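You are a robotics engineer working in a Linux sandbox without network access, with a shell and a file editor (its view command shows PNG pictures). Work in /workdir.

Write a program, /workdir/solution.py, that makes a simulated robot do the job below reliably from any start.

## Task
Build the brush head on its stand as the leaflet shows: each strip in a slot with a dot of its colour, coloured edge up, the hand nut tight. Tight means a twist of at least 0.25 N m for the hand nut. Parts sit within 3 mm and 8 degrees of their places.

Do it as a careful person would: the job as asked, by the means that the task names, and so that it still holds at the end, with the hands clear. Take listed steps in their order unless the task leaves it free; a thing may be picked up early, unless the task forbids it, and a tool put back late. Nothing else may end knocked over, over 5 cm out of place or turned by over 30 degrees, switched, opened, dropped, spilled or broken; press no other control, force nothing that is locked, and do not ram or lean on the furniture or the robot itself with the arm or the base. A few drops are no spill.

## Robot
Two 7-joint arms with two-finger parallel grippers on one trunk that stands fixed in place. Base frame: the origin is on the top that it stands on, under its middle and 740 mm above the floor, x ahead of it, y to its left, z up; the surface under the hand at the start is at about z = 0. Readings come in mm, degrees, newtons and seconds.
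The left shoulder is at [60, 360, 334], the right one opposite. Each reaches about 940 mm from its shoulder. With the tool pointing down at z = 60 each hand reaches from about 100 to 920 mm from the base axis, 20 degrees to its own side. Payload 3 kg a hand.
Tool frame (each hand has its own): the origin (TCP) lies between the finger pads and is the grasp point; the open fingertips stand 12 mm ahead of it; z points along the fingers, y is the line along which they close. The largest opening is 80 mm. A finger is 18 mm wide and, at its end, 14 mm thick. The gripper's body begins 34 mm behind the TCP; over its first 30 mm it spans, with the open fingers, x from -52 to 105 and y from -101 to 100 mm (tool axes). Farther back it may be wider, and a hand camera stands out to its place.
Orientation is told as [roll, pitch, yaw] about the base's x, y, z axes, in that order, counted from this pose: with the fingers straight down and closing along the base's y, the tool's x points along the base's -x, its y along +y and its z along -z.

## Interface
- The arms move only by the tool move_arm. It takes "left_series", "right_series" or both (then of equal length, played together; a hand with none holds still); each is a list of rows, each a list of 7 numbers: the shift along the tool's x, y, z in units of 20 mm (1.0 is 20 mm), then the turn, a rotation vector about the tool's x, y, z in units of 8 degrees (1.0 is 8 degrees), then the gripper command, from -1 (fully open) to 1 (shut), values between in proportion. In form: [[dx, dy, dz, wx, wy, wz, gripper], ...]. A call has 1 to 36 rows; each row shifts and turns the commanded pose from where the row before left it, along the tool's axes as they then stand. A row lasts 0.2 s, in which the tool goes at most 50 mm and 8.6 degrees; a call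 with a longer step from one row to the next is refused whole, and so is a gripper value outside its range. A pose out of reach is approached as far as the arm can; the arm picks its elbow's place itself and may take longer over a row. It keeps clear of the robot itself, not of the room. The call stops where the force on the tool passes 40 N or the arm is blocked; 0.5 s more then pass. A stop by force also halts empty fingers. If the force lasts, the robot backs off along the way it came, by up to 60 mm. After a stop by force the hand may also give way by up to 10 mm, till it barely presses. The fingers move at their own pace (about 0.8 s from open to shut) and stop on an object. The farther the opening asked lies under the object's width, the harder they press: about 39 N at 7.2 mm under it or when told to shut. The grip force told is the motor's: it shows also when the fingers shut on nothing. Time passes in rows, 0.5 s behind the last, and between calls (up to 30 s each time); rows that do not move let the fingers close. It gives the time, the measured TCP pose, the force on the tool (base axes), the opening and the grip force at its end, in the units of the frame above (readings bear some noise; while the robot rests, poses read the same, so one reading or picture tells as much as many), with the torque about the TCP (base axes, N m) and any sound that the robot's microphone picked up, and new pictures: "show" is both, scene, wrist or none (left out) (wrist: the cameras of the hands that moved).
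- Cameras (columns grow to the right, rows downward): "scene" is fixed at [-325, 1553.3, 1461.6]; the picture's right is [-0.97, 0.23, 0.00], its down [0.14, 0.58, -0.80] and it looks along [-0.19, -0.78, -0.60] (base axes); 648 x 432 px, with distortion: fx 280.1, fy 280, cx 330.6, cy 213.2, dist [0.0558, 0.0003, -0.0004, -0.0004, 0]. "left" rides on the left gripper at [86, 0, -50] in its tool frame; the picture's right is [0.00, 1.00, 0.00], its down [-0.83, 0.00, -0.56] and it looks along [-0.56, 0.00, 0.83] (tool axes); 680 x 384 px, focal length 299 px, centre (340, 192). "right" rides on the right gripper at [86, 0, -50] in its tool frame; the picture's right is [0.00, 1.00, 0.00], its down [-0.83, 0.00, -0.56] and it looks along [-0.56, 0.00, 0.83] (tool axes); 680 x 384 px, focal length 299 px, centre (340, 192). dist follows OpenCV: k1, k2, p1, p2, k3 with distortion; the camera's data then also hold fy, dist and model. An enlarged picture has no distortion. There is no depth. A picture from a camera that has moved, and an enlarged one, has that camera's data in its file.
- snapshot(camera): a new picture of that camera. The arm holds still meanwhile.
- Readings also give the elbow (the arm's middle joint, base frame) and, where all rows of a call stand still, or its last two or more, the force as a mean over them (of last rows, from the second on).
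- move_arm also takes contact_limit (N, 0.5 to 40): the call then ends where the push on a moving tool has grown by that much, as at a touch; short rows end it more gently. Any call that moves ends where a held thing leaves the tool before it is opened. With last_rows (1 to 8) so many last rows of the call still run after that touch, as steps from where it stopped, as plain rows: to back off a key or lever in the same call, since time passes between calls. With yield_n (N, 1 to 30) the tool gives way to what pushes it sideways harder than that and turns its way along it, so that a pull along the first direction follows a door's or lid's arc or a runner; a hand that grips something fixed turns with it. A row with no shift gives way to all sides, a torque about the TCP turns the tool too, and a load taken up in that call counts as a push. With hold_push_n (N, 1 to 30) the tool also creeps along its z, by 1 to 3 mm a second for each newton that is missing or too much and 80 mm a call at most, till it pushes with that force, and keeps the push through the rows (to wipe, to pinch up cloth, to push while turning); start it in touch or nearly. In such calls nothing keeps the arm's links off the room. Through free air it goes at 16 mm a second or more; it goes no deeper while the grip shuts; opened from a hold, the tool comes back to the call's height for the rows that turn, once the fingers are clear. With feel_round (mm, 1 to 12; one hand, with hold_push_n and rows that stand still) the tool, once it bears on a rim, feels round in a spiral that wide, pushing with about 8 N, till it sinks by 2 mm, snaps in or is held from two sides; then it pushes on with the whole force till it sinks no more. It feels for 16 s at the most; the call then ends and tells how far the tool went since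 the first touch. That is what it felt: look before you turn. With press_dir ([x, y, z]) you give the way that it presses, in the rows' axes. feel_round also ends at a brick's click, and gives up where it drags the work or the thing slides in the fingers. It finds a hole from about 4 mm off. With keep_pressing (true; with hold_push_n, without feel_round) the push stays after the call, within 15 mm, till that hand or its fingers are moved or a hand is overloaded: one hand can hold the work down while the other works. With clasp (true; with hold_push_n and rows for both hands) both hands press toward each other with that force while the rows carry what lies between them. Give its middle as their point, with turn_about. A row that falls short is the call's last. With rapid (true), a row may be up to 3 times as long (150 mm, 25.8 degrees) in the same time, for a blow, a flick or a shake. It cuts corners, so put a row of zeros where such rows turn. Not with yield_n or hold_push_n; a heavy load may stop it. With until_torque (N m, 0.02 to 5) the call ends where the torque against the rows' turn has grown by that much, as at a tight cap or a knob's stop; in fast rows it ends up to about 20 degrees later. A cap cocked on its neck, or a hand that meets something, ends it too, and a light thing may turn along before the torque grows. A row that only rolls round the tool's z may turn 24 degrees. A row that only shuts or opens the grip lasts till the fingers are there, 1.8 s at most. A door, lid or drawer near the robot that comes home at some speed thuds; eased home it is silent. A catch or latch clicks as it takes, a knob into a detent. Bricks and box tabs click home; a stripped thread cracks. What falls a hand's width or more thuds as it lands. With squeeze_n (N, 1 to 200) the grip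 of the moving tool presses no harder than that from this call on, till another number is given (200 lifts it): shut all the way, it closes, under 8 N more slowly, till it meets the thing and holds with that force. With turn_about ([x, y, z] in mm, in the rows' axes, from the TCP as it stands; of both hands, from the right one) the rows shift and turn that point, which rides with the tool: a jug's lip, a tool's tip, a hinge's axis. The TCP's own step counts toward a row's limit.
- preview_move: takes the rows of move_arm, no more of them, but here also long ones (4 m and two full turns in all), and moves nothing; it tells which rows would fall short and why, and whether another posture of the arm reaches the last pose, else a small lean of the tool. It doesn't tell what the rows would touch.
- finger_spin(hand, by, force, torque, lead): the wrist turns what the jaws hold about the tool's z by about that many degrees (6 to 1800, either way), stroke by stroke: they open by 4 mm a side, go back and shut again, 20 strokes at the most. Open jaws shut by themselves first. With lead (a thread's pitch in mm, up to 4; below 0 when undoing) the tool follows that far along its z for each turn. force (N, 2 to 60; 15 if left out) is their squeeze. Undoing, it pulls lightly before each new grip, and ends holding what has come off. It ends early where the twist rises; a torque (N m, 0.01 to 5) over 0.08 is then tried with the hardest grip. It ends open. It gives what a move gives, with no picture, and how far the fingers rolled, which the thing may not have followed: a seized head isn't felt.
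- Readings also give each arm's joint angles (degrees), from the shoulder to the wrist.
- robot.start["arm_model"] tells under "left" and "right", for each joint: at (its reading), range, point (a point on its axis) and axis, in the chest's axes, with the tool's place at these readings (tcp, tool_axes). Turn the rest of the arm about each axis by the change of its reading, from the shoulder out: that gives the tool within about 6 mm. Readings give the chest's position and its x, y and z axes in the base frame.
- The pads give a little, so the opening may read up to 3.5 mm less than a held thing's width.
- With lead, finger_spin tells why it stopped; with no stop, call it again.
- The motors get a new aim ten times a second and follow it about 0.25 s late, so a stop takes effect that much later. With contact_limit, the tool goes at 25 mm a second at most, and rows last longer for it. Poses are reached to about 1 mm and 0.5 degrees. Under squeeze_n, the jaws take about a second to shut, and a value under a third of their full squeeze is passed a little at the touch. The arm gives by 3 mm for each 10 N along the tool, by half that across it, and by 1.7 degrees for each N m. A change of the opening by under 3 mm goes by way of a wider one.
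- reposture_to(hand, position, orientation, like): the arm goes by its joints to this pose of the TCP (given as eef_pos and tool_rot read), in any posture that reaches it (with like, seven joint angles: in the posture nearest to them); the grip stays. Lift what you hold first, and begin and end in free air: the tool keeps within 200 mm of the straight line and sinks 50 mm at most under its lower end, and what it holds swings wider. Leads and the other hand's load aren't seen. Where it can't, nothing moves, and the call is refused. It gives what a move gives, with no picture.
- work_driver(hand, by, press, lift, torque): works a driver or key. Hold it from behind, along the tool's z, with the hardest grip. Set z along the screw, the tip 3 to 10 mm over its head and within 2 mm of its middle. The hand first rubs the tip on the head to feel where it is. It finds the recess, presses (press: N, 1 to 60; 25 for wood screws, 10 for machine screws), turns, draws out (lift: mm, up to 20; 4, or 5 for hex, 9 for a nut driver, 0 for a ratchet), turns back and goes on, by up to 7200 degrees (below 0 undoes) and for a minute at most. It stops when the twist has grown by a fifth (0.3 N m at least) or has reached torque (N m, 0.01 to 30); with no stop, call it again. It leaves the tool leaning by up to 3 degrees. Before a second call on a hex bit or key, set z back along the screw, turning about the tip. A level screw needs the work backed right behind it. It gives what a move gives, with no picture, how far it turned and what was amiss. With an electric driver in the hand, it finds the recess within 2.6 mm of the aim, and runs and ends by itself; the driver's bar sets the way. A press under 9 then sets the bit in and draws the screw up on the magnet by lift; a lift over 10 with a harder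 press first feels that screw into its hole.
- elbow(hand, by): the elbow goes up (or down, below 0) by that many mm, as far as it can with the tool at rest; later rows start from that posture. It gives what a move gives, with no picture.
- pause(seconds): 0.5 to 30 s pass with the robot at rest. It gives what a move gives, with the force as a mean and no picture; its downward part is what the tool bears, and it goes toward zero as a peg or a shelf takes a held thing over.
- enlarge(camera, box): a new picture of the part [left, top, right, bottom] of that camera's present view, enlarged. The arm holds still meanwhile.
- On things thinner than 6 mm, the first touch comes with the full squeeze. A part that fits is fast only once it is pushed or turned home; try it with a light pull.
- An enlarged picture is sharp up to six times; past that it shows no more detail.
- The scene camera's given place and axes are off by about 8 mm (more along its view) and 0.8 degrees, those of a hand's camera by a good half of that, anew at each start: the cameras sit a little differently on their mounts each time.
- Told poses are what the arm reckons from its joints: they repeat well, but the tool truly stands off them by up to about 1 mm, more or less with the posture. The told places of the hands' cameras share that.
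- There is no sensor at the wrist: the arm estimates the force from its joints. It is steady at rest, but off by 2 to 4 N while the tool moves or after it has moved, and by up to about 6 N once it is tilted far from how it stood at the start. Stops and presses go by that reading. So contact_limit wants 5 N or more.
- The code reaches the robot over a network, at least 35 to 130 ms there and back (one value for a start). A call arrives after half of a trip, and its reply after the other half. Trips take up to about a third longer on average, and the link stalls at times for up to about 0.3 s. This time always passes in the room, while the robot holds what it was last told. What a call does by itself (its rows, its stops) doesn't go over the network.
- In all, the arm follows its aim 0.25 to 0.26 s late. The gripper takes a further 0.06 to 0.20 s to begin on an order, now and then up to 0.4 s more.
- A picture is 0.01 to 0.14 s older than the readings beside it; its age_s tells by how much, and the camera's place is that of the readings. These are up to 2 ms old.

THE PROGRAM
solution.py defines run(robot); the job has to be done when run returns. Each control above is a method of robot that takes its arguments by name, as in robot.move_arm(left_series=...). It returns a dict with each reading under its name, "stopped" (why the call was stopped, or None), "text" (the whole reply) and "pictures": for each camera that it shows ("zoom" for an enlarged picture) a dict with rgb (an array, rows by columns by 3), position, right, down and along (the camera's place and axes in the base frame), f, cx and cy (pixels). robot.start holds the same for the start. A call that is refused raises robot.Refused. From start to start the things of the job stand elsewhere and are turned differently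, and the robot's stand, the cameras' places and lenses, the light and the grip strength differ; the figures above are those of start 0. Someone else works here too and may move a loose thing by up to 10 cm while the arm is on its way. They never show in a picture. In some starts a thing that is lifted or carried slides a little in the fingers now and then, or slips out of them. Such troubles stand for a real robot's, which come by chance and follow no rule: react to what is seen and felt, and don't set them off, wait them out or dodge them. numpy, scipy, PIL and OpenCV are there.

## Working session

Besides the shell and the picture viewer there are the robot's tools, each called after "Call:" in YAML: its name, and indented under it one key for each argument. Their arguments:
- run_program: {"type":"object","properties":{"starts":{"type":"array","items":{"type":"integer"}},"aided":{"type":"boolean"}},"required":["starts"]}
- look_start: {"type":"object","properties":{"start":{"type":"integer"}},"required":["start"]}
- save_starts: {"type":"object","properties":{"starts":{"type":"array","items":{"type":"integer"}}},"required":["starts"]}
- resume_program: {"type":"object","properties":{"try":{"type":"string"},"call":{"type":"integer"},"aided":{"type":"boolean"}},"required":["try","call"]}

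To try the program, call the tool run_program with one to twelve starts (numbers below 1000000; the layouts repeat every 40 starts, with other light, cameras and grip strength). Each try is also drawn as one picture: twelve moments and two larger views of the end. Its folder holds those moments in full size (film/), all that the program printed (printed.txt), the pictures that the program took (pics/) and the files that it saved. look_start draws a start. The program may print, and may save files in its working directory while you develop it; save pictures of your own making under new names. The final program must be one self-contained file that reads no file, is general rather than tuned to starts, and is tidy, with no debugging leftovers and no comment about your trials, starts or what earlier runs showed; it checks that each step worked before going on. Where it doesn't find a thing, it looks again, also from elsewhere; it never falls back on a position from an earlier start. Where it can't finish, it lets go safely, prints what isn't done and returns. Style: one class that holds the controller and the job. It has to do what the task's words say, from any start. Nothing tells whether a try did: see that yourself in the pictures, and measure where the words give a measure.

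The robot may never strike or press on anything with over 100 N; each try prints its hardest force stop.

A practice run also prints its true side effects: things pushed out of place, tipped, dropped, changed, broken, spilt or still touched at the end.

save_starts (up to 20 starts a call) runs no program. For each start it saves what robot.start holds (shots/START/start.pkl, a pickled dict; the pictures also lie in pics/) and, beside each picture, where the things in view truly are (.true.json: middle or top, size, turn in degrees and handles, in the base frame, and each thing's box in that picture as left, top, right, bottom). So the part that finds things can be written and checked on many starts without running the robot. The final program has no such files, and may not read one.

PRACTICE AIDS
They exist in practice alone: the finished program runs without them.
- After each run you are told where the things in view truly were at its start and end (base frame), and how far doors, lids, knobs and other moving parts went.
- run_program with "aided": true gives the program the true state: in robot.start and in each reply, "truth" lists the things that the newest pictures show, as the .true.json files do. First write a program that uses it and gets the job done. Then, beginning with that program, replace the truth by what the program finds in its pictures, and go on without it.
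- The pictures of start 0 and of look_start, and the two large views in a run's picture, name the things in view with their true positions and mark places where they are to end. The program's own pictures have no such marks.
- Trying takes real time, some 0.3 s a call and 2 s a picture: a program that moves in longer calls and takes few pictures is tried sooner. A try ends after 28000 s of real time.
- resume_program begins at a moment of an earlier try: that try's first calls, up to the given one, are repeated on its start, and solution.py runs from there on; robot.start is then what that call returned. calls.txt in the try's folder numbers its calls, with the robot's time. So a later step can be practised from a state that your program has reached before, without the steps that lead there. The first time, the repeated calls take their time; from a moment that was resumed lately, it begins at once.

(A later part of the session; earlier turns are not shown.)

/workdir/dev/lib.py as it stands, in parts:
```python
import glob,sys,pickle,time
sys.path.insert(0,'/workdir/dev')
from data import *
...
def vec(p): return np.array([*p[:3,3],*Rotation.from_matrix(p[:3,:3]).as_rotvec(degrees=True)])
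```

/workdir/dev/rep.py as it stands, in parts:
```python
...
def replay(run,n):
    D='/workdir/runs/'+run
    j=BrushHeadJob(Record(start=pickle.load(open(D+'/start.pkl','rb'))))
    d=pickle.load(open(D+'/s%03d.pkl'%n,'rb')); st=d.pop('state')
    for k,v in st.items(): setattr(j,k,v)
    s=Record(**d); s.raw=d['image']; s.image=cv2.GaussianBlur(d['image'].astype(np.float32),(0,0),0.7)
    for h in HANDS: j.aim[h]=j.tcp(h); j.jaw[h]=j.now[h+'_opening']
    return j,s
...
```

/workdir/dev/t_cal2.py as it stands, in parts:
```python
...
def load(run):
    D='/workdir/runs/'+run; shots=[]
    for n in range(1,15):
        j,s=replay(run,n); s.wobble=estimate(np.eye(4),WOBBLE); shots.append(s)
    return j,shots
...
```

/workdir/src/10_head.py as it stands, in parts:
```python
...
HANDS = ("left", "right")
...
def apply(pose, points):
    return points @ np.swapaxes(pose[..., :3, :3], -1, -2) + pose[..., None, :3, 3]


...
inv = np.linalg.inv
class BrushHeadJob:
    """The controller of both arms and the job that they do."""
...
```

```bash
cd /workdir && awk '/> do_step nut/{f=1} f' runs/024_start63/log.txt | grep -B1 -E "< look_in_hand|< lower_onto|holds|thud" | grep -vE "^--" | sed -E 's/  +/ /g; s/\([0-9.]+s\)//' | cut -c1-170 | head -130
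```

```text
1778.8 1082 fit [204] <nut [338.2 154. 206.4] t31 y-147 s0.39/37> d [ 0.3 0.1 -2.3 0.5 -3.6 1.1] err [0.2 1. 0.4] t0
1778.8 1082 < look_in_hand -> True [ -0.5 0.5 -7.3 -7.2 -0.2 178.8] 
1785.6 1087 fit [205] <nut [322.5 633.1 81.4] t46 y-100 s0.17/74> d [ 6.5 -3.8 -1.6 4.2 -2.2 23.4] err [-17.5 -5.9 8.4] t5
1785.6 1087 < look_in_hand -> True [ -0.3 0.7 -7.3 -7.9 -0.3 178.8] 
1819.0 1110 fit [209] <nut [343.4 637.4 215.4] t7 y-62 s0.67/13> d [ 0.7 -0.3 1.1 0.3 -6.8 -1.4] err [ 3.4 -1.6 9.4] t0
1819.0 1110 < look_in_hand -> True [ -0.1 0.2 -6. 1.9 -3.8 -44.7] 
1825.2 1115 fit [210] <nut [340.3 642. 76.6] t36 y28 s0.20/25> d [ 0.3 0.8 4.1 -1.9 -9.7 18.3] err [0.3 3. 3.6] t4
1825.2 1115 < look_in_hand -> True [ 0. 0.5 -4.5 2.4 -8. -43.9] 
1856.5 1138 fit [214] <nut [338.4 634.1 208. ] t40 y154 s0.00/0> d [0. 0. 0. 0. 0. 0.] err [-1.6 -3.9 1. ] t1
1856.5 1138 < look_in_hand -> True [ -0.6 0.5 -6. 3.4 -2.8 -90.3] 
1862.9 1145 fit [217] <nut [404.5 396.2 220.2] t24 y-86 s0.45/50> d [-0.7 -0. -2. -2.2 0.8 3.6] err [ 0.5 0.2 -1.8] t4
1862.9 1145 < look_in_hand -> True [ 0.2 -0.6 -6.3 4.3 -3.5 -93.2] 
1868.3 1150 = move left [365.5 395.7 162. ] 1.80 -> False ([365.5, 395.8, 174.5], [0.4, 0.8, 1.5]) 
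1869.9 1151 < lower_onto -> False 
1871.6 1156 fit [220] <nut [405.1 395.5 221. ] t23 y-91 s0.46/46> d [ -1.3 -3.2 -3.6 -16.1 4.9 2.9] err [1.1 0.5 0. ] t4
1871.6 1156 < look_in_hand -> True [ -1.5 0.6 -5.9 3.7 -2.5 -90.7] 
1877.8 1161 = move left [367.1 394.1 161.6] 1.80 -> False ([366.9, 394.8, 170.4], [-1.2, 1.0, 2.1]) 
1879.4 1162 < lower_onto -> False 
1881.1 1167 fit [223] <nut [403. 403.3 219.1] t14 y-72 s0.51/23> d [-1.6 2.3 3. 13. -2.6 6.2] err [-0. 7.3 -1.9] t4
1881.1 1167 < look_in_hand -> True [ -1.4 0.2 -5.9 4.2 -2.5 -90.4] 
1887.2 1172 = move left [366.8 396. 161.4] 1.80 -> False ([367.2, 395.4, 170.5], [-1.8, -0.2, 1.8]) 
1888.7 1173 < lower_onto -> False 
1890.4 1178 fit [226] <nut [402.5 400.7 216.3] t25 y-80 s0.49/28> d [ 0.9 1.6 0.1 0.5 -2. -1.6] err [-1.5 4.7 -4.7] t4
1890.4 1178 < look_in_hand -> True [ -1.5 0.2 -5.9 4.2 -2.5 -89.4] 
1896.2 1183 = move left [368. 395.1 161.4] 1.80 -> False ([368.7, 395.2, 173.7], [-0.7, 0.5, 1.6]) 
1897.8 1184 < lower_onto -> False 
1899.6 1189 fit [229] <nut [404.4 395.7 229.9] t16 y-89 s0.00/0> d [0. 0. 0. 0. 0. 0.] err [ 1.4 -0.3 8.9] t4
1899.6 1189 < look_in_hand -> True [ -1.7 0.4 -5.8 4.3 -3.1 -89.6] 
1905.2 1194 = move left [366.4 395. 161.3] 1.80 -> False ([366.1, 395.1, 174.6], [-0.4, 0.6, 1.0]) 
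1906.8 1195 < lower_onto -> False 
1908.5 1200 fit [232] <nut [389. 396.3 226.1] t50 y-102 s0.34/78> d [ 2.5 -5.4 -1.8 -3.7 0.7 -5.7] err [-15. 0.3 5.1] t4
1908.5 1200 < look_in_hand -> True [ -1.6 0.3 -5.9 3.7 -2.7 -89.8] 
1914.6 1205 = move left [367.2 393.4 161.5] 1.80 -> False ([367.4, 394.4, 173.2], [0.0, 0.3, -0.5]) 
1916.2 1206 < lower_onto -> False 
1917.9 1211 fit [235] <nut [404.6 395.7 230.6] t16 y-90 s0.00/0> d [ 0. 0. 0. 0. 0. -0.] err [ 1.6 -0.3 8.6] t4
1917.9 1211 < look_in_hand -> True [ -1.5 0.2 -6.2 3.6 -2.6 -89.7] 
1923.9 1216 = move left [367.2 396.5 161.7] 1.80 -> False ([367.6, 395.8, 173.1], [0.6, -0.4, 0.4]) 
1925.4 1217 < lower_onto -> False 
1927.3 1222 fit [238] <nut [403.6 396.9 233.8] t5 y-89 s0.60/16> d [-0.3 -1.8 3.3 10.6 -0.2 0. ] err [ 0.6 -0.1 11.8] t4
1927.3 1222 < look_in_hand -> True [ -1.6 0.4 -6. 4. -2.9 -89.8] 
1933.6 1227 = move left [368.2 394.1 161.3] 1.80 -> False ([367.4, 394.8, 169.6], [-3.9, 2.0, 2.1]) 
1935.2 1228 < lower_onto -> False 
1936.8 1233 fit [241] <nut [405.2 396.4 229.9] t16 y-90 s0.00/0> d [ 0. -0. 0. -0. 0. -0.] err [1.2 0.4 8.9] t3
1936.8 1233 < look_in_hand -> True [ -2. 0.4 -6. 4.8 -3.1 -89.1] 
1943.1 1238 = move left [366.6 394.2 161.3] 1.80 -> False ([367.3, 394.7, 169.6], [-0.1, -0.4, 2.8]) 
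1944.6 1239 < lower_onto -> False 
1950.3 1244 fit [242] <nut [378.6 154.2 83.7] t15 y-131 s0.38/19> d [-2.7 -4.7 -0.1 3.7 -1.6 2.7] err [-1.4 3.2 10.7] t4
1950.3 1244 < look_in_hand -> True [ -1.5 -0. -4.2 9.5 -7.1 -88.1] 
1984.9 1267 fit [246] <nut [378.3 151.4 203.3] t18 y149 s0.39/40> d [ 1.1 1.1 0.9 -0.3 2.9 -1.3] err [-0.7 -0.6 -2.7] t0
1984.9 1267 < look_in_hand -> True [ -0.8 0.3 -5.4 -6.5 -2.5 134.5] 
1991.9 1272 fit [247] <nut [379.4 639. 83.2] t40 y144 s0.00/0> d [0. 0. 0. 0. 0. 0.] err [-0.6 0. 9.2] t5
1991.9 1272 < look_in_hand -> True [ -1. 0.5 -5.7 -5.3 -2.2 134.2] 
2025.2 1295 fit [251] <nut [377.8 640. 205.6] t22 y31 s0.36/47> d [-2.8 3.7 -1.1 17.9 13.1 0. ] err [-1.2 1. -1.4] t0
2025.2 1295 < look_in_hand -> True [-1. 0.3 -6.5 -1.4 -3.5 45.6] 
2029.3 1302 fit [254] <nut [400.4 404.4 234.9] t5 y66 s0.67/15> d [-3.6 4. 4.4 -9.5 -5.3 -9.3] err [-2.6 -0.6 13.9] t4
2029.3 1302 < look_in_hand -> False [-1. 0.3 -6.5 -1.4 -3.5 45.6] 
2029.3 1303 fit [255] <nut [400.7 404.4 234.8] t5 y65 s0.67/15> d [ -3.6 3.7 4.4 -9.8 -5.1 -10.3] err [-2.3 -0.6 13.8] t4
2029.3 1303 < look_in_hand -> False [-1. 0.3 -6.5 -1.4 -3.5 45.6] 
2038.2 1308 fit [256] <nut [336.8 635.7 80.2] t16 y-88 s0.00/0> d [ 0. 0. 0. -0. 0. -0.] err [-2.2 -2.3 8.2] t4
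2038.2 1308 < look_in_hand -> False [-1. 0.3 -6.5 -1.4 -3.5 45.6] 
2074.5 1331 fit [260] <nut [335. 636.2 208.3] t46 y-60 s0.00/0> d [ 0. 0. 0. 0. -0. -0.] err [-5. -2.8 1.3] t0
2074.5 1331 < look_in_hand -> False [ 0.2 0. -8.5 -0. -0. 90. ] 
2084.6 1336 fit [261] <nut [340.1 637.6 77.3] t26 y-175 s0.15/40> d [-0.5 4.1 0.3 8.9 6.7 -2.4] err [ 1.1 -0.4 2.3] t0
2084.6 1336 < look_in_hand -> True [ -1.3 1. -5.5 -6.4 -4.5 102.3] 
2092.8 1343 fit [262] <nut [380.2 638.1 82.9] t46 y172 s0.00/0> d [ 0. 0. 0. 0. -0. -0.] err [-0.8 -0.9 9.9] t7
2092.8 1343 < look_in_hand -> True [-2.2 0.5 -5. -6.2 -4.5 99.9] 
2126.9 1366 fit [266] <nut [379.7 639.9 209. ] t1 y-72 s0.56/40> d [ 2.3 3. -0.2 6.8 -4.6 -8.1] err [-0.3 0.9 2. ] t0
2126.9 1366 < look_in_hand -> True [ 0.4 -0.3 -6.1 2.9 -7.2 -56.3] 
2134.4 1371 fit [267] <nut [297.6 638.6 74.8] t7 y-25 s0.57/40> d [ -1. -1.7 4.9 14.8 -13.4 2.5] err [-0.4 0.6 1.8] t7
2134.4 1371 < look_in_hand -> True [ -1.4 0.5 -6. 2.8 -6.3 -53.8] 
2169.5 1394 fit [271] <nut [295.1 640.3 211. ] t44 y55 s0.00/0> d [-0. 0. 0. 0. -0. 0.] err [-0.9 3.3 4. ] t1
2169.5 1394 < look_in_hand -> True [ 1.4 1.7 -7.3 1.8 -3.9 -40.1] 
2180.4 1399 fit [272] <nut [381.6 641.7 71. ] t12 y174 s0.27/48> d [ 0.3 1.6 -1.7 2. 1.2 5.1] err [ 0.6 -0.3 -4. ] t4
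2180.4 1399 < look_in_hand -> True [ -0.1 0.5 -6.2 0.5 -4.4 -42.8] 
2215.0 1422 fit [276] <nut [383.6 643.3 217.9] t5 y127 s0.65/14> d [ 1. 1. 1.9 -3.8 7. 4.3] err [2.6 0.3 9.9] t0
2215.0 1422 < look_in_hand -> True [ -0.6 0.4 -5.8 -5.8 -2.7 133.6] 
2215.0 1422 = choose_set_down <nut [381.9 643.2 20.2] t0 y123 s0.94/190> -> <way left c21 [378.9 638.7 26.3] lean5 yaw-120> 
2215.0 1423 ! reposture_to stopped (left hand): the held thing left the tool; the commanded pose is now the measured one ['heard: thud'] [378.7, 639.4, 226.7] [0.6, 1.8, 
2223.0 1426 = enter <way left c21 [378.9 638.7 26.3] lean5 yaw-120> -> True 
2225.9 1428 = holds -> False (48.2, 16.6) 
2225.9 1428 = holds -> False (48.2, 16.6) 
2225.9 1428 = holds -> False (48.2, 16.6) 
2255.6 1453 fit [281] <nut [384.9 642.3 206.9] t27 y-13 s0.52/42> d [-0.2 0.7 0.2 0. 5.1 2.2] err [-0.1 0.3 -1.1] t0
2255.6 1453 < look_in_hand -> True [ 0.8 0.3 -6.1 -2.3 -3.7 89.4] 
2261.4 1460 fit [284] <nut [404.5 397.1 224.9] t33 y99 s0.54/24> d [ 0.6 1.4 -0.6 2.4 -3. -1.9] err [-1.5 0.1 2.9] t4
2261.4 1460 < look_in_hand -> True [-0.1 0.6 -5.7 -3.3 -3.7 89. ] 
2267.8 1465 = move left [365.7 394.9 161.2] 1.80 -> False ([365.8, 394.8, 169.5], [-1.0, -0.5, 3.9]) 
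2269.5 1466 < lower_onto -> False 
2271.2 1471 fit [287] <nut [402.4 397.1 230.1] t44 y105 s0.38/22> d [ 0.5 0.3 4.3 -4.7 -5.8 -0.9] err [-2.6 1.1 8.1] t4
2271.2 1471 < look_in_hand -> True [-0.1 0.5 -4.8 -4.8 -5.1 89.1] 
2277.5 1476 = move left [365.7 395.5 160.3] 1.80 -> False ([366.0, 395.3, 169.8], [-1.1, 0.9, 1.9]) 
2279.1 1477 < lower_onto -> False 
2280.8 1482 fit [290] <nut [403.6 396.7 231.9] t43 y78 s0.00/0> d [ 0. 0. 0. 0. 0. -0.] err [-1.4 -0.3 9.9] t3
2280.8 1482 < look_in_hand -> True [-0.1 0.4 -5.2 -5.8 -5.2 88.6] 
2287.3 1487 = move left [365.7 393.9 160.7] 1.80 -> False ([365.6, 394.6, 169.5], [-0.7, 0.7, 1.3]) 
2289.0 1488 < lower_onto -> False 
2290.7 1493 fit [293] <nut [407.8 396.7 219.5] t7 y89 s0.00/0> d [ 0. 0. 0. -0. -0. -0.] err [ 2.8 -0.3 -1.5] t2
2290.7 1493 < look_in_hand -> True [ 0. 0.1 -5.1 -6.7 -5.8 87.6] 
2297.0 1498 = move left [365.1 394.9 160.6] 1.80 -> False ([366.1, 394.8, 169.8], [-0.2, 0.4, 2.0]) 
2298.5 1499 < lower_onto -> False 
2300.3 1504 fit [296] <nut [391.8 397.6 225.1] t48 y81 s0.37/71> d [-0.5 2. -1.2 3.1 2.7 -1.7] err [-14.2 -0.4 4.1] t2
2300.3 1504 < look_in_hand -> True [-0.1 0.1 -5. -7.1 -5.9 87.7] 
2306.3 1509 = move left [367. 395. 160.6] 1.80 -> False ([366.1, 394.6, 169.5], [-1.1, 0.1, 1.7]) 
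2308.1 1510 < lower_onto -> False 
2309.8 1515 fit [299] <nut [406.8 396.7 220.4] t26 y89 s0.43/43> d [ 0.3 3.7 -2.2 18.3 -5.9 1.5] err [ 0.8 -0.3 -0.6] t2
2309.8 1515 < look_in_hand -> True [-0.1 0.3 -5.5 -6.6 -5.5 87.6] 
2315.8 1520 = move left [366. 396.4 160.9] 1.80 -> False ([367.2, 396.7, 173.9], [-1.2, -0.8, 3.6]) 
2317.3 1521 < lower_onto -> False 
2319.0 1526 fit [302] <nut [386.6 398.9 228.7] t44 y87 s0.45/57> d [-2.7 7.7 -1.9 1.7 -3.2 -4.7] err [-18.4 2.9 7.7] t2
2319.0 1526 < look_in_hand -> True [ 0.9 -0.2 -6.3 -6.8 -5.5 85.7] 
2324.7 1531 = move left [365.1 393.5 161.8] 1.80 -> False ([365.7, 393.4, 174.0], [-0.8, 1.7, 1.9]) 
2326.3 1532 < lower_onto -> False 
2328.0 1537 fit [305] <nut [410.3 395.7 227.9] t15 y73 s0.00/0> d [ 0. 0. 0. -0. -0. 0.] err [ 5.3 -1.3 5.9] t2
2328.0 1537 < look_in_hand -> True [ 0.8 -0.2 -6.2 -7.6 -5.2 86. ] 
2334.2 1542 = move left [364.3 395.9 161.7] 1.80 -> False ([365.6, 396.2, 177.7], [-0.6, 0.1, 3.2]) 
2335.7 1543 < lower_onto -> False 
2337.4 1548 fit [308] <nut [404.2 397.3 225.6] t34 y75 s0.27/15> d [-0.2 -0.1 -0.6 -0.4 2.2 1. ] err [-0.8 0.3 7.6] t1
2337.4 1548 < look_in_hand -> True [ 1. 0.3 -9.6 -6.3 -6.2 85.6] 
2343.9 1553 = move left [366.5 395.7 165.2] 1.80 -> False ([366.1, 395.1, 172.7], [-2.3, 0.0, 2.1]) 
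2345.5 1554 < lower_onto -> False 
2352.3 1559 fit [309] <nut [339.3 151.4 74.5] t2 y56 s0.62/53> d [-0.9 3.3 -3.1 28. 8. -2.1] err [ 0.3 -0.6 0.5] t3
2352.3 1559 < look_in_hand -> False [ 1. 0.3 -9.6 -6.3 -6.2 85.6] 
2387.4 1582 fit [313] <nut [339.4 153.8 207.8] t33 y16 s0.53/30> d [-1.1 0.8 -1.8 1.6 7.3 3.2] err [0.4 0.8 0.8] t0
2387.4 1582 < look_in_hand -> True [-0.6 0.2 -5.2 0. 0.1 0.4] 
2391.2 1589 fit [316] <nut [396. 413.6 224.5] t0 y30 s0.64/38> d [ -0.7 0.3 2.7 0.1 -16.2 -0.1] err [-1. -0.4 1.5] t0
2391.2 1589 < look_in_hand -> True [-1.1 0.5 -5.5 0.2 -0.2 0.3] 
2397.6 1594 = move left [366.1 395.6 161.3] 1.80 -> False ([365.6, 395.2, 168.0], [-1.6, -0.1, 1.6]) 
2399.4 1595 < lower_onto -> False 
2401.1 1600 fit [319] <nut [391.5 412.7 222.1] t17 y27 s0.37/36> d [-4.4 0.8 2.2 1.9 -6.7 13.4] err [-4.5 -0.3 0.1] t1
2401.1 1600 < look_in_hand -> True [-1.2 0.8 -4.2 -0.1 -7.5 5.2] 
```

```bash
cd /workdir && cat src/40_fit.py; cd dev && python3 rep.py 024_start63 204n 209n 246n 316n 313n 260n
```

```text
    # ------------------------------------------------------------------ outlines of the things

    @staticmethod
    def edges(starts, ends, first, second, spacing, smooth=False):
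        """Samples along straight edges: point, direction, the normals of both faces, and 1 if only a silhouette."""
        rows = []
        for start, end, one, other in zip(*np.broadcast_arrays(*np.atleast_2d(starts, ends, first, second))):
            count = max(1, round(np.linalg.norm(end - start) / spacing))
            rows += [[*start + (end - start) * (k + 0.5) / count, *unit(end - start), *one, *other, smooth]
                     for k in range(count)]
        return np.array(rows)

    @staticmethod
    def polygon(radius, sides):
        """The corners of a regular polygon whose sides touch the circle, one of them on the x axis."""
        angles = (np.arange(sides) + 0.5) * 2 * np.pi / sides
        return radius / np.cos(np.pi / sides) * np.column_stack([np.cos(angles), np.sin(angles), 0 * angles])

    def loop(self, corners, face, spacing):
        """An outline that lies in a face, such as the rim of a hole."""
        return self.edges(corners, np.roll(corners, -1, 0), face, face, spacing)

    def prism(self, corners, low, high, spacing, underside=True):
        following = np.roll(corners, -1, 0)
        sides = unit(np.cross(following - corners, Z))
        rows = [self.edges(corners + high * Z, following + high * Z, Z, sides, spacing),
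                self.edges(corners + low * Z, corners + high * Z, np.roll(sides, 1, 0), sides, spacing, len(corners) > 8)]
        if underside:
            rows.append(self.edges(corners + low * Z, following + low * Z, -Z, sides, spacing))
        return np.vstack(rows)

    @staticmethod
    def turned(rows, count):
        """The samples repeated evenly round the z axis."""
        turns = [turn(Z, 360 * k / count)[:3, :3] for k in range(count)]
        return np.vstack([np.column_stack([(rows[:, :12].reshape(-1, 3) @ one.T).reshape(-1, 12), rows[:, 12]]) for one in turns])

    def hub_outline(self):
        radius, top = ROUND["hub"][0], ROUND["hub"][1] / 2 * Z
        slot = np.array([[28.9, 2.42, 0], [25.1, 2.42, 0], [24.7, 4.9, 0], [17.07, 4.9, 0]]) + top
        slot = np.vstack([slot, slot[::-1] * [1, -1, 1]])
        body = self.prism(self.polygon(radius, 40), -top[2], top[2], 6)
        body = body[(np.abs(wrap(np.degrees(np.arctan2(body[:, 1], body[:, 0])), 45)) > 3) | (body[:, 12] > 0)]
        lips = self.edges(slot[[0, -1]], slot[[0, -1]] - 2 * top, X, X, 8)
        sector = np.vstack([self.edges(slot[:-1], slot[1:], Z, Z, 3), lips,
                            self.edges(slot[:-1] - 2 * top, slot[1:] - 2 * top, -Z, -Z, 3),
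                            self.loop(self.polygon(2.75, 8) + DOT_RADIUS * X + top, Z, 3)])
        return np.vstack([body, self.turned(sector, 8), self.loop(self.polygon(6.3, 4) + top, Z, 3)])

    def strip_outline(self):
        top, bristle = STRIP[2] / 2, 4.4 * Y - 20.6 * Z
        rows = [self.edges(bristle - 9 * X, bristle + 27.7 * X, -Z, -Z, 4)]
        for side, lower_end, end in ((Y, -9.6, 27.7), (-Y, 28.8, 28.8)):
            cap, flap, head = 4.7 * side + top * Z, 4.5 * side - top * Z, 4.6 * side - 29 * X
            rows += [self.edges(cap - 16 * X, cap + 28.8 * X, Z, side, 3),
                     self.edges(flap - 16 * X, flap + lower_end * X, unit(Y / 4 - Z), side, min(4, (lower_end + 16) / 3)),
                     self.edges(flap - 9.6 * X, flap - 9.6 * X + (2 * top - 1) * Z, side, side, 4),
                     self.edges(flap + end * X, flap + end * X + 2 * top * Z, X, side, 4),
                     self.edges(head + (top - 0.25) * Z, head + (top - 0.25) * Z + 7 * X, Z, side, 2.5),
                     self.edges(head + (top - 0.25) * Z, head + (1.5 - top) * Z, -X, side, 4)]
        for x, z, first, second in ((-16, top, Z, Z), (28.8, top, Z, X), (-29, top - 0.25, Z, -X),
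                                    (-29, 0.45 - top, -Z, -X), (-9.6, -top, -Z, -Z), (28.3, 0.5 - top, X - Z, X - Z)):
            rows.append(self.edges(np.array([x, 4.6, z]), np.array([x, -4.6, z]), first, second, 1.5))
        return np.vstack(rows)

    def stand_outline(self):
        rounding, rows = 2.5, []
        for angle in np.radians(np.arange(15, 180, 30)):
            normals = [np.sin(a) * X + np.cos(a) * Z for a in (angle - np.pi / 12, angle + np.pi / 12)]
            middle = (65 - rounding) * X + (PLATE - rounding if angle < np.pi / 2 else rounding) * Z
            middle = middle + rounding * unit(sum(normals))
            rows.append(self.edges(middle - 60 * Y, middle + 60 * Y, *normals, 8, True))
        thread = self.prism(self.polygon(4.95, 16), SHOULDER, TIP - 3, 3, False)
        return np.vstack([self.turned(np.vstack(rows), 4), self.prism(self.polygon(22, 36), PLATE, COLLAR - 1, 6, False),
                          self.prism(self.polygon(6, 4), COLLAR, SHOULDER - 1.5, 6, False), thread[thread[:, 12] > 0],
                          self.prism(self.polygon(4.1, 16), TIP - 1.8, TIP, 2)])

    def round_outline(self, kind):
        radius, top = ROUND[kind][0] - CHAMFER[kind], ROUND[kind][1] / 2 - CHAMFER[kind]
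        rows = [self.loop(self.polygon(BORE[kind], 24) + top * face, face, 3) for face in (Z, -Z)]
        if kind == "nut":
            rows += [self.prism(self.polygon(radius * np.cos(np.pi / 8), 8), top - 11.8, top, 3),
                     self.loop(self.polygon(12, 24) - top * Z, -Z, 3)]
        else:
            rows.append(self.prism(self.polygon(radius, 40), -top, top, 3))
        return np.vstack(rows)

    def outline(self, kind):
        if kind not in self.outlines:
            special = {"red": self.strip_outline, "blue": self.strip_outline, "hub": self.hub_outline, "stand": self.stand_outline}
            self.outlines[kind] = special[kind]() if kind in special else self.round_outline(kind)
        return self.outlines[kind]

    # ------------------------------------------------------------------ fitting outlines to pictures

    def facing(self, shot, kind, pose):
        """The samples of an outline that are turned to the camera."""
        rows = self.outline(kind)
        sight = unit((inv(pose) @ self.camera(shot))[:3, 3] - rows[:, :3])
        one, other = (rows[:, 6:9] * sight).sum(1), (rows[:, 9:12] * sight).sum(1)
        shown = np.where(rows[:, 12] > 0, one * other < 0, np.maximum(one, other) > 0.12)
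        return rows[shown & (np.abs((rows[:, 3:6] * sight).sum(1)) < 0.97)]

    def finger_solids(self, shot):
        blocks = ((3, 9, 7, 7, 9), (-14, 10, 13, 7, 9), (-30, 11, 20, 7, 9))
        return [self.solid(shot.tool @ shift(0, side * (shot.opening / 2 + out), z), half_x, half_y, half_z)
                for side in (1, -1) for z, half_x, out, half_y, half_z in blocks]

    def in_view(self, shot, points, screens):
        """Which points lie in the picture with none of the solids before them."""
        pixels, eye = self.project(shot, points), self.camera(shot)[:3, 3]
        shown = ((pixels > 4) & (pixels < np.array(shot.image.shape[1::-1]) - 5)).all(1)
        rays = points[shown, None] + unit(eye - points[shown])[:, None] * np.arange(3, 150, 3.0)[:, None]
        if shown.any():
            near = [solid for solid in screens if self.gap(rays[:, ::6], [solid]).min() < 10]
            shown[shown] = self.gap(rays, near).min(1) > -0.4
        ahead = apply(inv(self.camera(shot)), points)
        on_hand = apply(inv(shot.tool), eye + unit(points - eye)[:, None] * np.arange(50, 135, 3.0)[:, None])
        fingers = self.gap(apply(shot.tool, on_hand), self.finger_solids(shot)) < 0.6
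        before = np.arange(50, 135, 3.0) < np.linalg.norm(ahead, axis=1)[:, None] - 2
        return shown & (ahead[:, 2] > 20) & ~(fingers & before).any(1)

    def visible(self, shot, part):
        rows = self.facing(shot, part.kind, part.pose)
        screens = self.things(without=[part] if part.kind != "stand" else []) + self.racks() + [self.plate()]
        if self.held is not None and self.held is not part and self.held.hand == shot.hand:
            screens += self.part_solids(self.held.kind, shot.tool @ self.held.in_hand)
        return rows[self.in_view(shot, apply(part.pose, rows[:, :3]), screens)]

    def trace(self, shot, pose, rows):
        """The samples' pixels, their unit normals in the picture, and the pixels to a mm."""
        points = apply(pose, rows[:, :3])
        pixels = self.project(shot, points)
        along = unit(self.project(shot, points + rows[:, 3:6] @ pose[:3, :3].T) - pixels)
        return pixels, along[:, ::-1] * [1, -1], shot.f / np.linalg.norm(pose[:3, 3] - self.camera(shot)[:3, 3])

    def match(self, shot, part, rows, reach):
        """The picture's nearest clear edge within reach mm of each sample."""
        pixels, normals, scale = self.trace(shot, part.pose, rows)
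        span = max(reach * scale, 2.0)
        offsets = np.arange(-np.ceil(span) - 2, np.ceil(span) + 2.1, 1.0)
        beside = np.linspace(-1, 1, 5)[:, None, None, None] * np.clip(0.7 * scale, 0.7, 4) * normals[:, None, ::-1] * [1, -1]
        grid = (pixels[:, None] + offsets[:, None] * normals[:, None] + beside).astype(np.float32)
        profile = np.mean([cv2.remap(shot.image, *np.moveaxis(layer, -1, 0), cv2.INTER_CUBIC, borderMode=cv2.BORDER_REPLICATE)
                           for layer in grid], 0)
        slope = np.linalg.norm(profile[:, 2:] - profile[:, :-2], axis=2)
        before, here, after = slope[:, :-2], slope[:, 1:-1], slope[:, 2:]
        contrast = here / (profile[:, 2:-2].mean(2) + 40)
        merit = np.sqrt(np.minimum(contrast, 0.6)) * np.exp(-(offsets[2:-2] / span) ** 2)
        merit *= (here >= before) & (here > after) & (contrast > 0.05)
        best = np.arange(len(rows)), merit.argmax(1)
        offset = offsets[2:-2][best[1]] + 0.5 * (before - after)[best] / np.minimum((before - 2 * here + after)[best], -1e-6)
        found = merit[best] > 0
        return Record(shot=shot, part=part, points=rows[found, :3], normals=normals[found], scale=scale, span=span,
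                      pixels=(pixels + offset[:, None] * normals)[found], count=len(rows),
                      strength=np.minimum(contrast[best][found] / 0.15, 1))

    def coarse_match(self, shot, part):
        """The part's outline as a whole, matched to where it lies best on the picture's edges."""
        rows = self.facing(shot, part.kind, part.pose)[::6]
        pixels, normals, scale = self.trace(shot, self.rank_poses(shot, part.kind, [part.pose], 26)[0][1], rows)
        return Record(shot=shot, part=part, points=rows[:, :3], normals=normals, scale=scale, span=50 * scale, pixels=pixels,
                      strength=1.0)

    def misfit(self, match):
        """How far, in pixels, each matched sample lies from its edge."""
        return ((self.project(match.shot, apply(match.part.pose, match.points)) - match.pixels) * match.normals).sum(1)

    def adjust(self, matches, unknowns):
        """One robust Gauss-Newton step of the unknown poses, each held by its prior."""
        place = {id(unknown): slice(6 * i, 6 * i + 6) for i, unknown in enumerate(unknowns)}
        weights = np.concatenate([np.concatenate([u.sigma[:3], np.radians(u.sigma[3:])]) ** -2.0 for u in unknowns])
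        drifts = [inv(unknown.prior) @ unknown.pose for unknown in unknowns]
        normal = np.diag(weights)
        slope = weights * np.concatenate([[*d[:3, 3], *Rotation.from_matrix(d[:3, :3]).as_rotvec()] for d in drifts])
        for match in matches:
            shot, relative = match.shot, inv(self.camera(match.shot)) @ match.part.pose
            local, error = apply(relative, match.points), self.misfit(match)
            pull = shot.f / local[:, 2:] * np.column_stack([match.normals, -(match.normals * local[:, :2]).sum(1) / local[:, 2]])
            own = pull @ relative[:3, :3]
            seen = -np.hstack([pull, np.cross(local, pull)])
            blocks = [(place.get(id(unknown)), block) for unknown, block in (
                (match.part, np.hstack([own, np.cross(match.points, own)])), (shot.wobble, seen), (self.lens[shot.hand], seen))]
            noise = np.hypot(0.25, 0.08 * match.scale) * np.sqrt(max(1, len(error) / 25))
            weight = match.strength / (1 + (error / (0.3 * match.span)) ** 2) ** 2 / noise ** 2
            for rows, one in (block for block in blocks if block[0]):
                slope[rows] += one.T @ (weight * error)
                for columns, other in (block for block in blocks if block[0]):
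                    normal[rows, columns] += one.T @ (weight[:, None] * other)
        for unknown, step in zip(unknowns, np.linalg.solve(normal, -slope).reshape(-1, 6)):
            unknown.pose = unknown.pose @ shift(*step[:3]) @ turn(step[3:], np.degrees(1))

    def fit(self, shots, parts, reaches, also=()):
        """Moves the parts (and also the other unknowns) till their outlines lie on the pictures' edges.

        Each part gets the share of its visible outline that was found.
        """
        for reach in reaches:
            seen = [(shot, part, self.visible(shot, part)) for shot in shots for part in parts]
            matches = [self.match(shot, part, rows, reach) for shot, part, rows in seen if len(rows) >= 12]
            for _ in range(3):
                self.adjust(matches, [*parts, *also])
        for part in parts:
            own = [match for match in matches if match.part is part]
            found = sum(match.strength[np.abs(self.misfit(match)) < 0.7 + 0.25 * match.scale].sum() for match in own)
            part.seen = sum(match.count for match in own)
            part.share = found / max(part.seen, 1)
```

View /workdir/pics/m1.png

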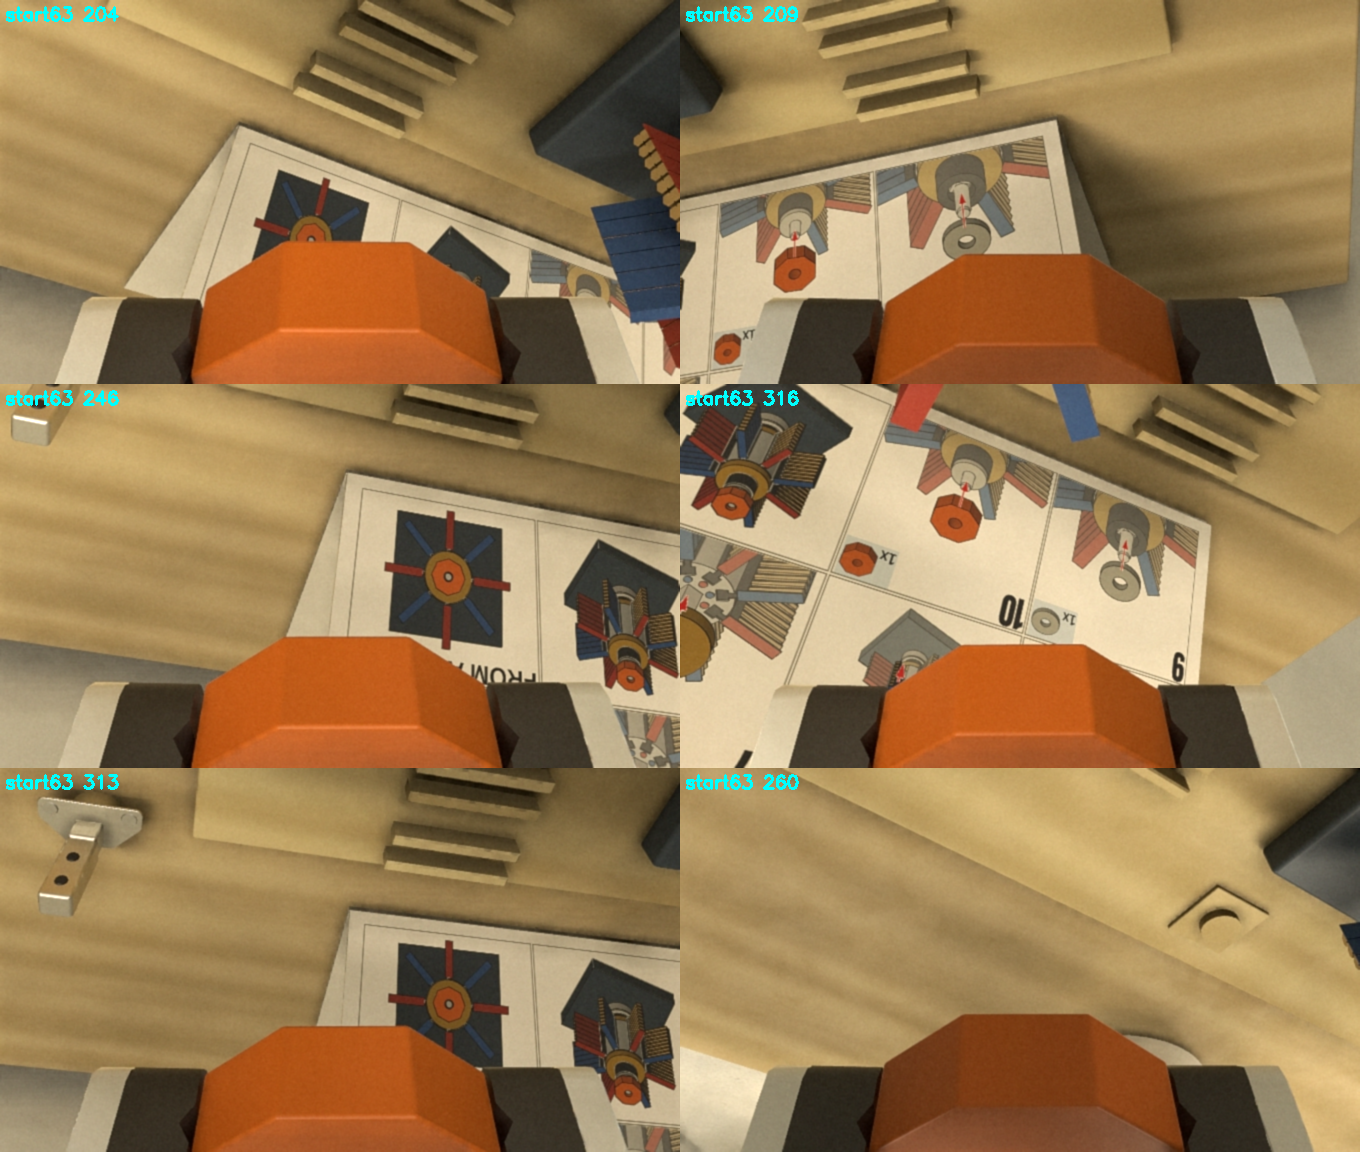

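```bash
cd /workdir/dev && cat > t_mount.py <<'E'
from rep import *
import glob,re
def show(name,st):
    j=BrushHeadJob(Record(start=st)); out=[]
    for h in HANDS:
        m=j.mount[h]; p=st['pictures'][h]; l=apply(inv(m),np.zeros((1,3)))[0]
        out.append('%s pitch%.0f f%.0f %s tcp row %.0f'%(np.round(m[:3,3]).astype(int),np.degrees(np.arctan2(-m[0,2],m[2,2])),p['f'],np.shape(p['rgb'])[:2],p['cy']+p['f']*l[1]/l[2]))
    print(name,' | '.join(out))
if __name__=='__main__':
  for n in range(0,40,4): show(n,pickle.load(open('/workdir/shots/%d/start.pkl'%n,'rb')))
  for d in sorted(glob.glob('/workdir/runs/024_*')): show(d[-7:],pickle.load(open(d+'/start.pkl','rb')))
E
python3 t_mount.py; python3 - <<'E'
import sys; sys.path.insert(0,'/workdir/dev')
from rep import *
for run in ('024_start63','024_start79','024_start51','024_start46','024_start11','024_start37'):
    j,s=replay(run,100)
    print(run,[vec(j.lens[h].pose) for h in HANDS])
E
```

```text
0 [ 86   0 -51] pitch34 f299 (384, 680) tcp row 330 | [ 86   0 -51] pitch34 f299 (384, 680) tcp row 334
4 [ 87   0 -51] pitch34 f299 (384, 680) tcp row 332 | [ 86   0 -51] pitch34 f299 (384, 680) tcp row 332
8 [ 87   0 -51] pitch34 f299 (384, 680) tcp row 333 | [ 86   0 -51] pitch34 f299 (384, 680) tcp row 334
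12 [ 86   0 -51] pitch34 f299 (384, 680) tcp row 330 | [ 86   0 -51] pitch34 f299 (384, 680) tcp row 333
16 [ 87   0 -51] pitch34 f299 (384, 680) tcp row 333 | [ 86   0 -51] pitch34 f299 (384, 680) tcp row 332
20 [ 86   0 -51] pitch34 f299 (384, 680) tcp row 333 | [ 86   0 -51] pitch34 f299 (384, 680) tcp row 333
24 [ 86  -1 -51] pitch34 f299 (384, 680) tcp row 332 | [ 86   0 -51] pitch34 f299 (384, 680) tcp row 333
28 [ 87   0 -51] pitch34 f299 (384, 680) tcp row 333 | [ 86   0 -51] pitch34 f299 (384, 680) tcp row 332
32 [ 87   0 -51] pitch34 f299 (384, 680) tcp row 334 | [ 86   0 -50] pitch34 f299 (384, 680) tcp row 334
36 [ 86  -1 -51] pitch34 f299 (384, 680) tcp row 331 | [ 86   0 -51] pitch34 f299 (384, 680) tcp row 333
start11 [ 86  -1 -52] pitch34 f299 (384, 680) tcp row 331 | [ 86   0 -51] pitch34 f299 (384, 680) tcp row 334
start19 [ 86   0 -51] pitch34 f299 (384, 680) tcp row 331 | [ 86   0 -50] pitch34 f299 (384, 680) tcp row 334
start24 [ 86  -1 -51] pitch34 f299 (384, 680) tcp row 332 | [ 86   0 -51] pitch34 f299 (384, 680) tcp row 333
start29 [ 87   0 -52] pitch34 f299 (384, 680) tcp row 332 | [ 86   0 -51] pitch34 f299 (384, 680) tcp row 332
start30 [ 86   0 -51] pitch34 f299 (384, 680) tcp row 333 | [ 86   0 -51] pitch34 f299 (384, 680) tcp row 333
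start33 [ 87   0 -51] pitch34 f299 (384, 680) tcp row 333 | [ 86   0 -51] pitch34 f299 (384, 680) tcp row 333
start36 [ 86  -1 -51] pitch34 f299 (384, 680) tcp row 331 | [ 86   0 -51] pitch34 f299 (384, 680) tcp row 333
start37 [ 86  -1 -51] pitch34 f299 (384, 680) tcp row 332 | [ 87   0 -51] pitch34 f299 (384, 680) tcp row 334
start46 [ 86   0 -51] pitch34 f299 (384, 680) tcp row 333 | [ 86   0 -51] pitch34 f299 (384, 680) tcp row 333
start51 [ 86   0 -52] pitch34 f299 (384, 680) tcp row 330 | [ 87   0 -51] pitch34 f299 (384, 680) tcp row 334
start63 [ 86   0 -51] pitch34 f299 (384, 680) tcp row 333 | [ 86   0 -51] pitch34 f299 (384, 680) tcp row 333
start79 [ 87   0 -51] pitch34 f299 (384, 680) tcp row 332 | [ 86   0 -51] pitch34 f299 (384, 680) tcp row 333
024_start63 [array([ -1.38, -10.77,  13.74,   0.13,   0.24,   0.16]), array([-1.85,  1.51, -3.47,  0.24, -0.16,  0.34])]
024_start79 [array([-2.87, -2.3 , -4.24, -0.46,  0.02,  0.53]), array([-5.33, -5.07,  3.47,  0.44,  0.02, -0.24])]
024_start51 [array([ 3.48,  3.65,  7.12, -0.45,  0.26,  0.11]), array([ 2.43,  3.07, -5.64,  0.05,  0.27,  0.26])]
024_start46 [array([ 2.21,  4.71,  0.44, -0.25, -0.11,  0.24]), array([-1.36, -5.8 , -2.19,  0.42,  0.25,  0.29])]
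024_start11 [array([ 3.02, -1.76, -9.52,  0.07, -0.03, -0.46]), array([-1.24, -2.43, -5.41,  0.1 ,  0.26, -0.2 ])]
024_start37 [array([ 3.03, -0.13, -5.05, -0.22,  0.07, -0.34]), array([-0.61,  0.27,  4.32, -0.23,  0.34,  0.09])]
```

```bash
cd /workdir/dev && python3 - <<'E'
from rep import *
import os
seen={}
for d in sorted(glob.glob('/workdir/runs/0[12]*_start*')):
    run=os.path.basename(d); n=int(run.split('start')[1])
    if not os.path.exists(d+'/s030.pkl') or not os.path.exists(d+'/start.pkl'): continue
    try: j,s=replay(run,30)
    except Exception as e: continue
    r=[]
    for h in HANDS:
        l=apply(inv(j.mount[h]@j.lens[h].pose),np.zeros((1,3)))[0]; r.append((vec(j.lens[h].pose)[:3],192+299*l[1]/l[2]))
    seen[n]=r
A=np.array([x[0] for r in seen.values() for x in r]); R=np.array([x[1] for r in seen.values() for x in r])
print(len(seen),A.std(0),np.abs(A).max(0)); print(np.sort(R).round())
print([(n,h,round(x[1])) for n,r in seen.items() for h,x in zip('lr',r) if x[1]>355])
E
```

```text
39 [2.69 2.91 5.16] [ 6.34 10.77 13.74]
[309. 312. 316. 316. 316. 317. 317. 317. 318. 320. 320. 321. 322. 322. 322. 322. 322. 322. 323. 323. 323. 323. 323. 324. 324. 324. 325. 325. 326. 326. 326. 327. 328.
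 329. 330. 331. 331. 331. 331. 331. 332. 332. 333. 334. 334. 334. 335. 335. 335. 335. 336. 336. 337. 337. 339. 339. 340. 340. 341. 341. 342. 342. 343. 343. 344. 344.
 345. 346. 347. 347. 348. 349. 351. 352. 356. 360. 360. 400.]
[(9, 'r', 356), (33, 'r', 360), (63, 'l', 400), (79, 'r', 360)]
```

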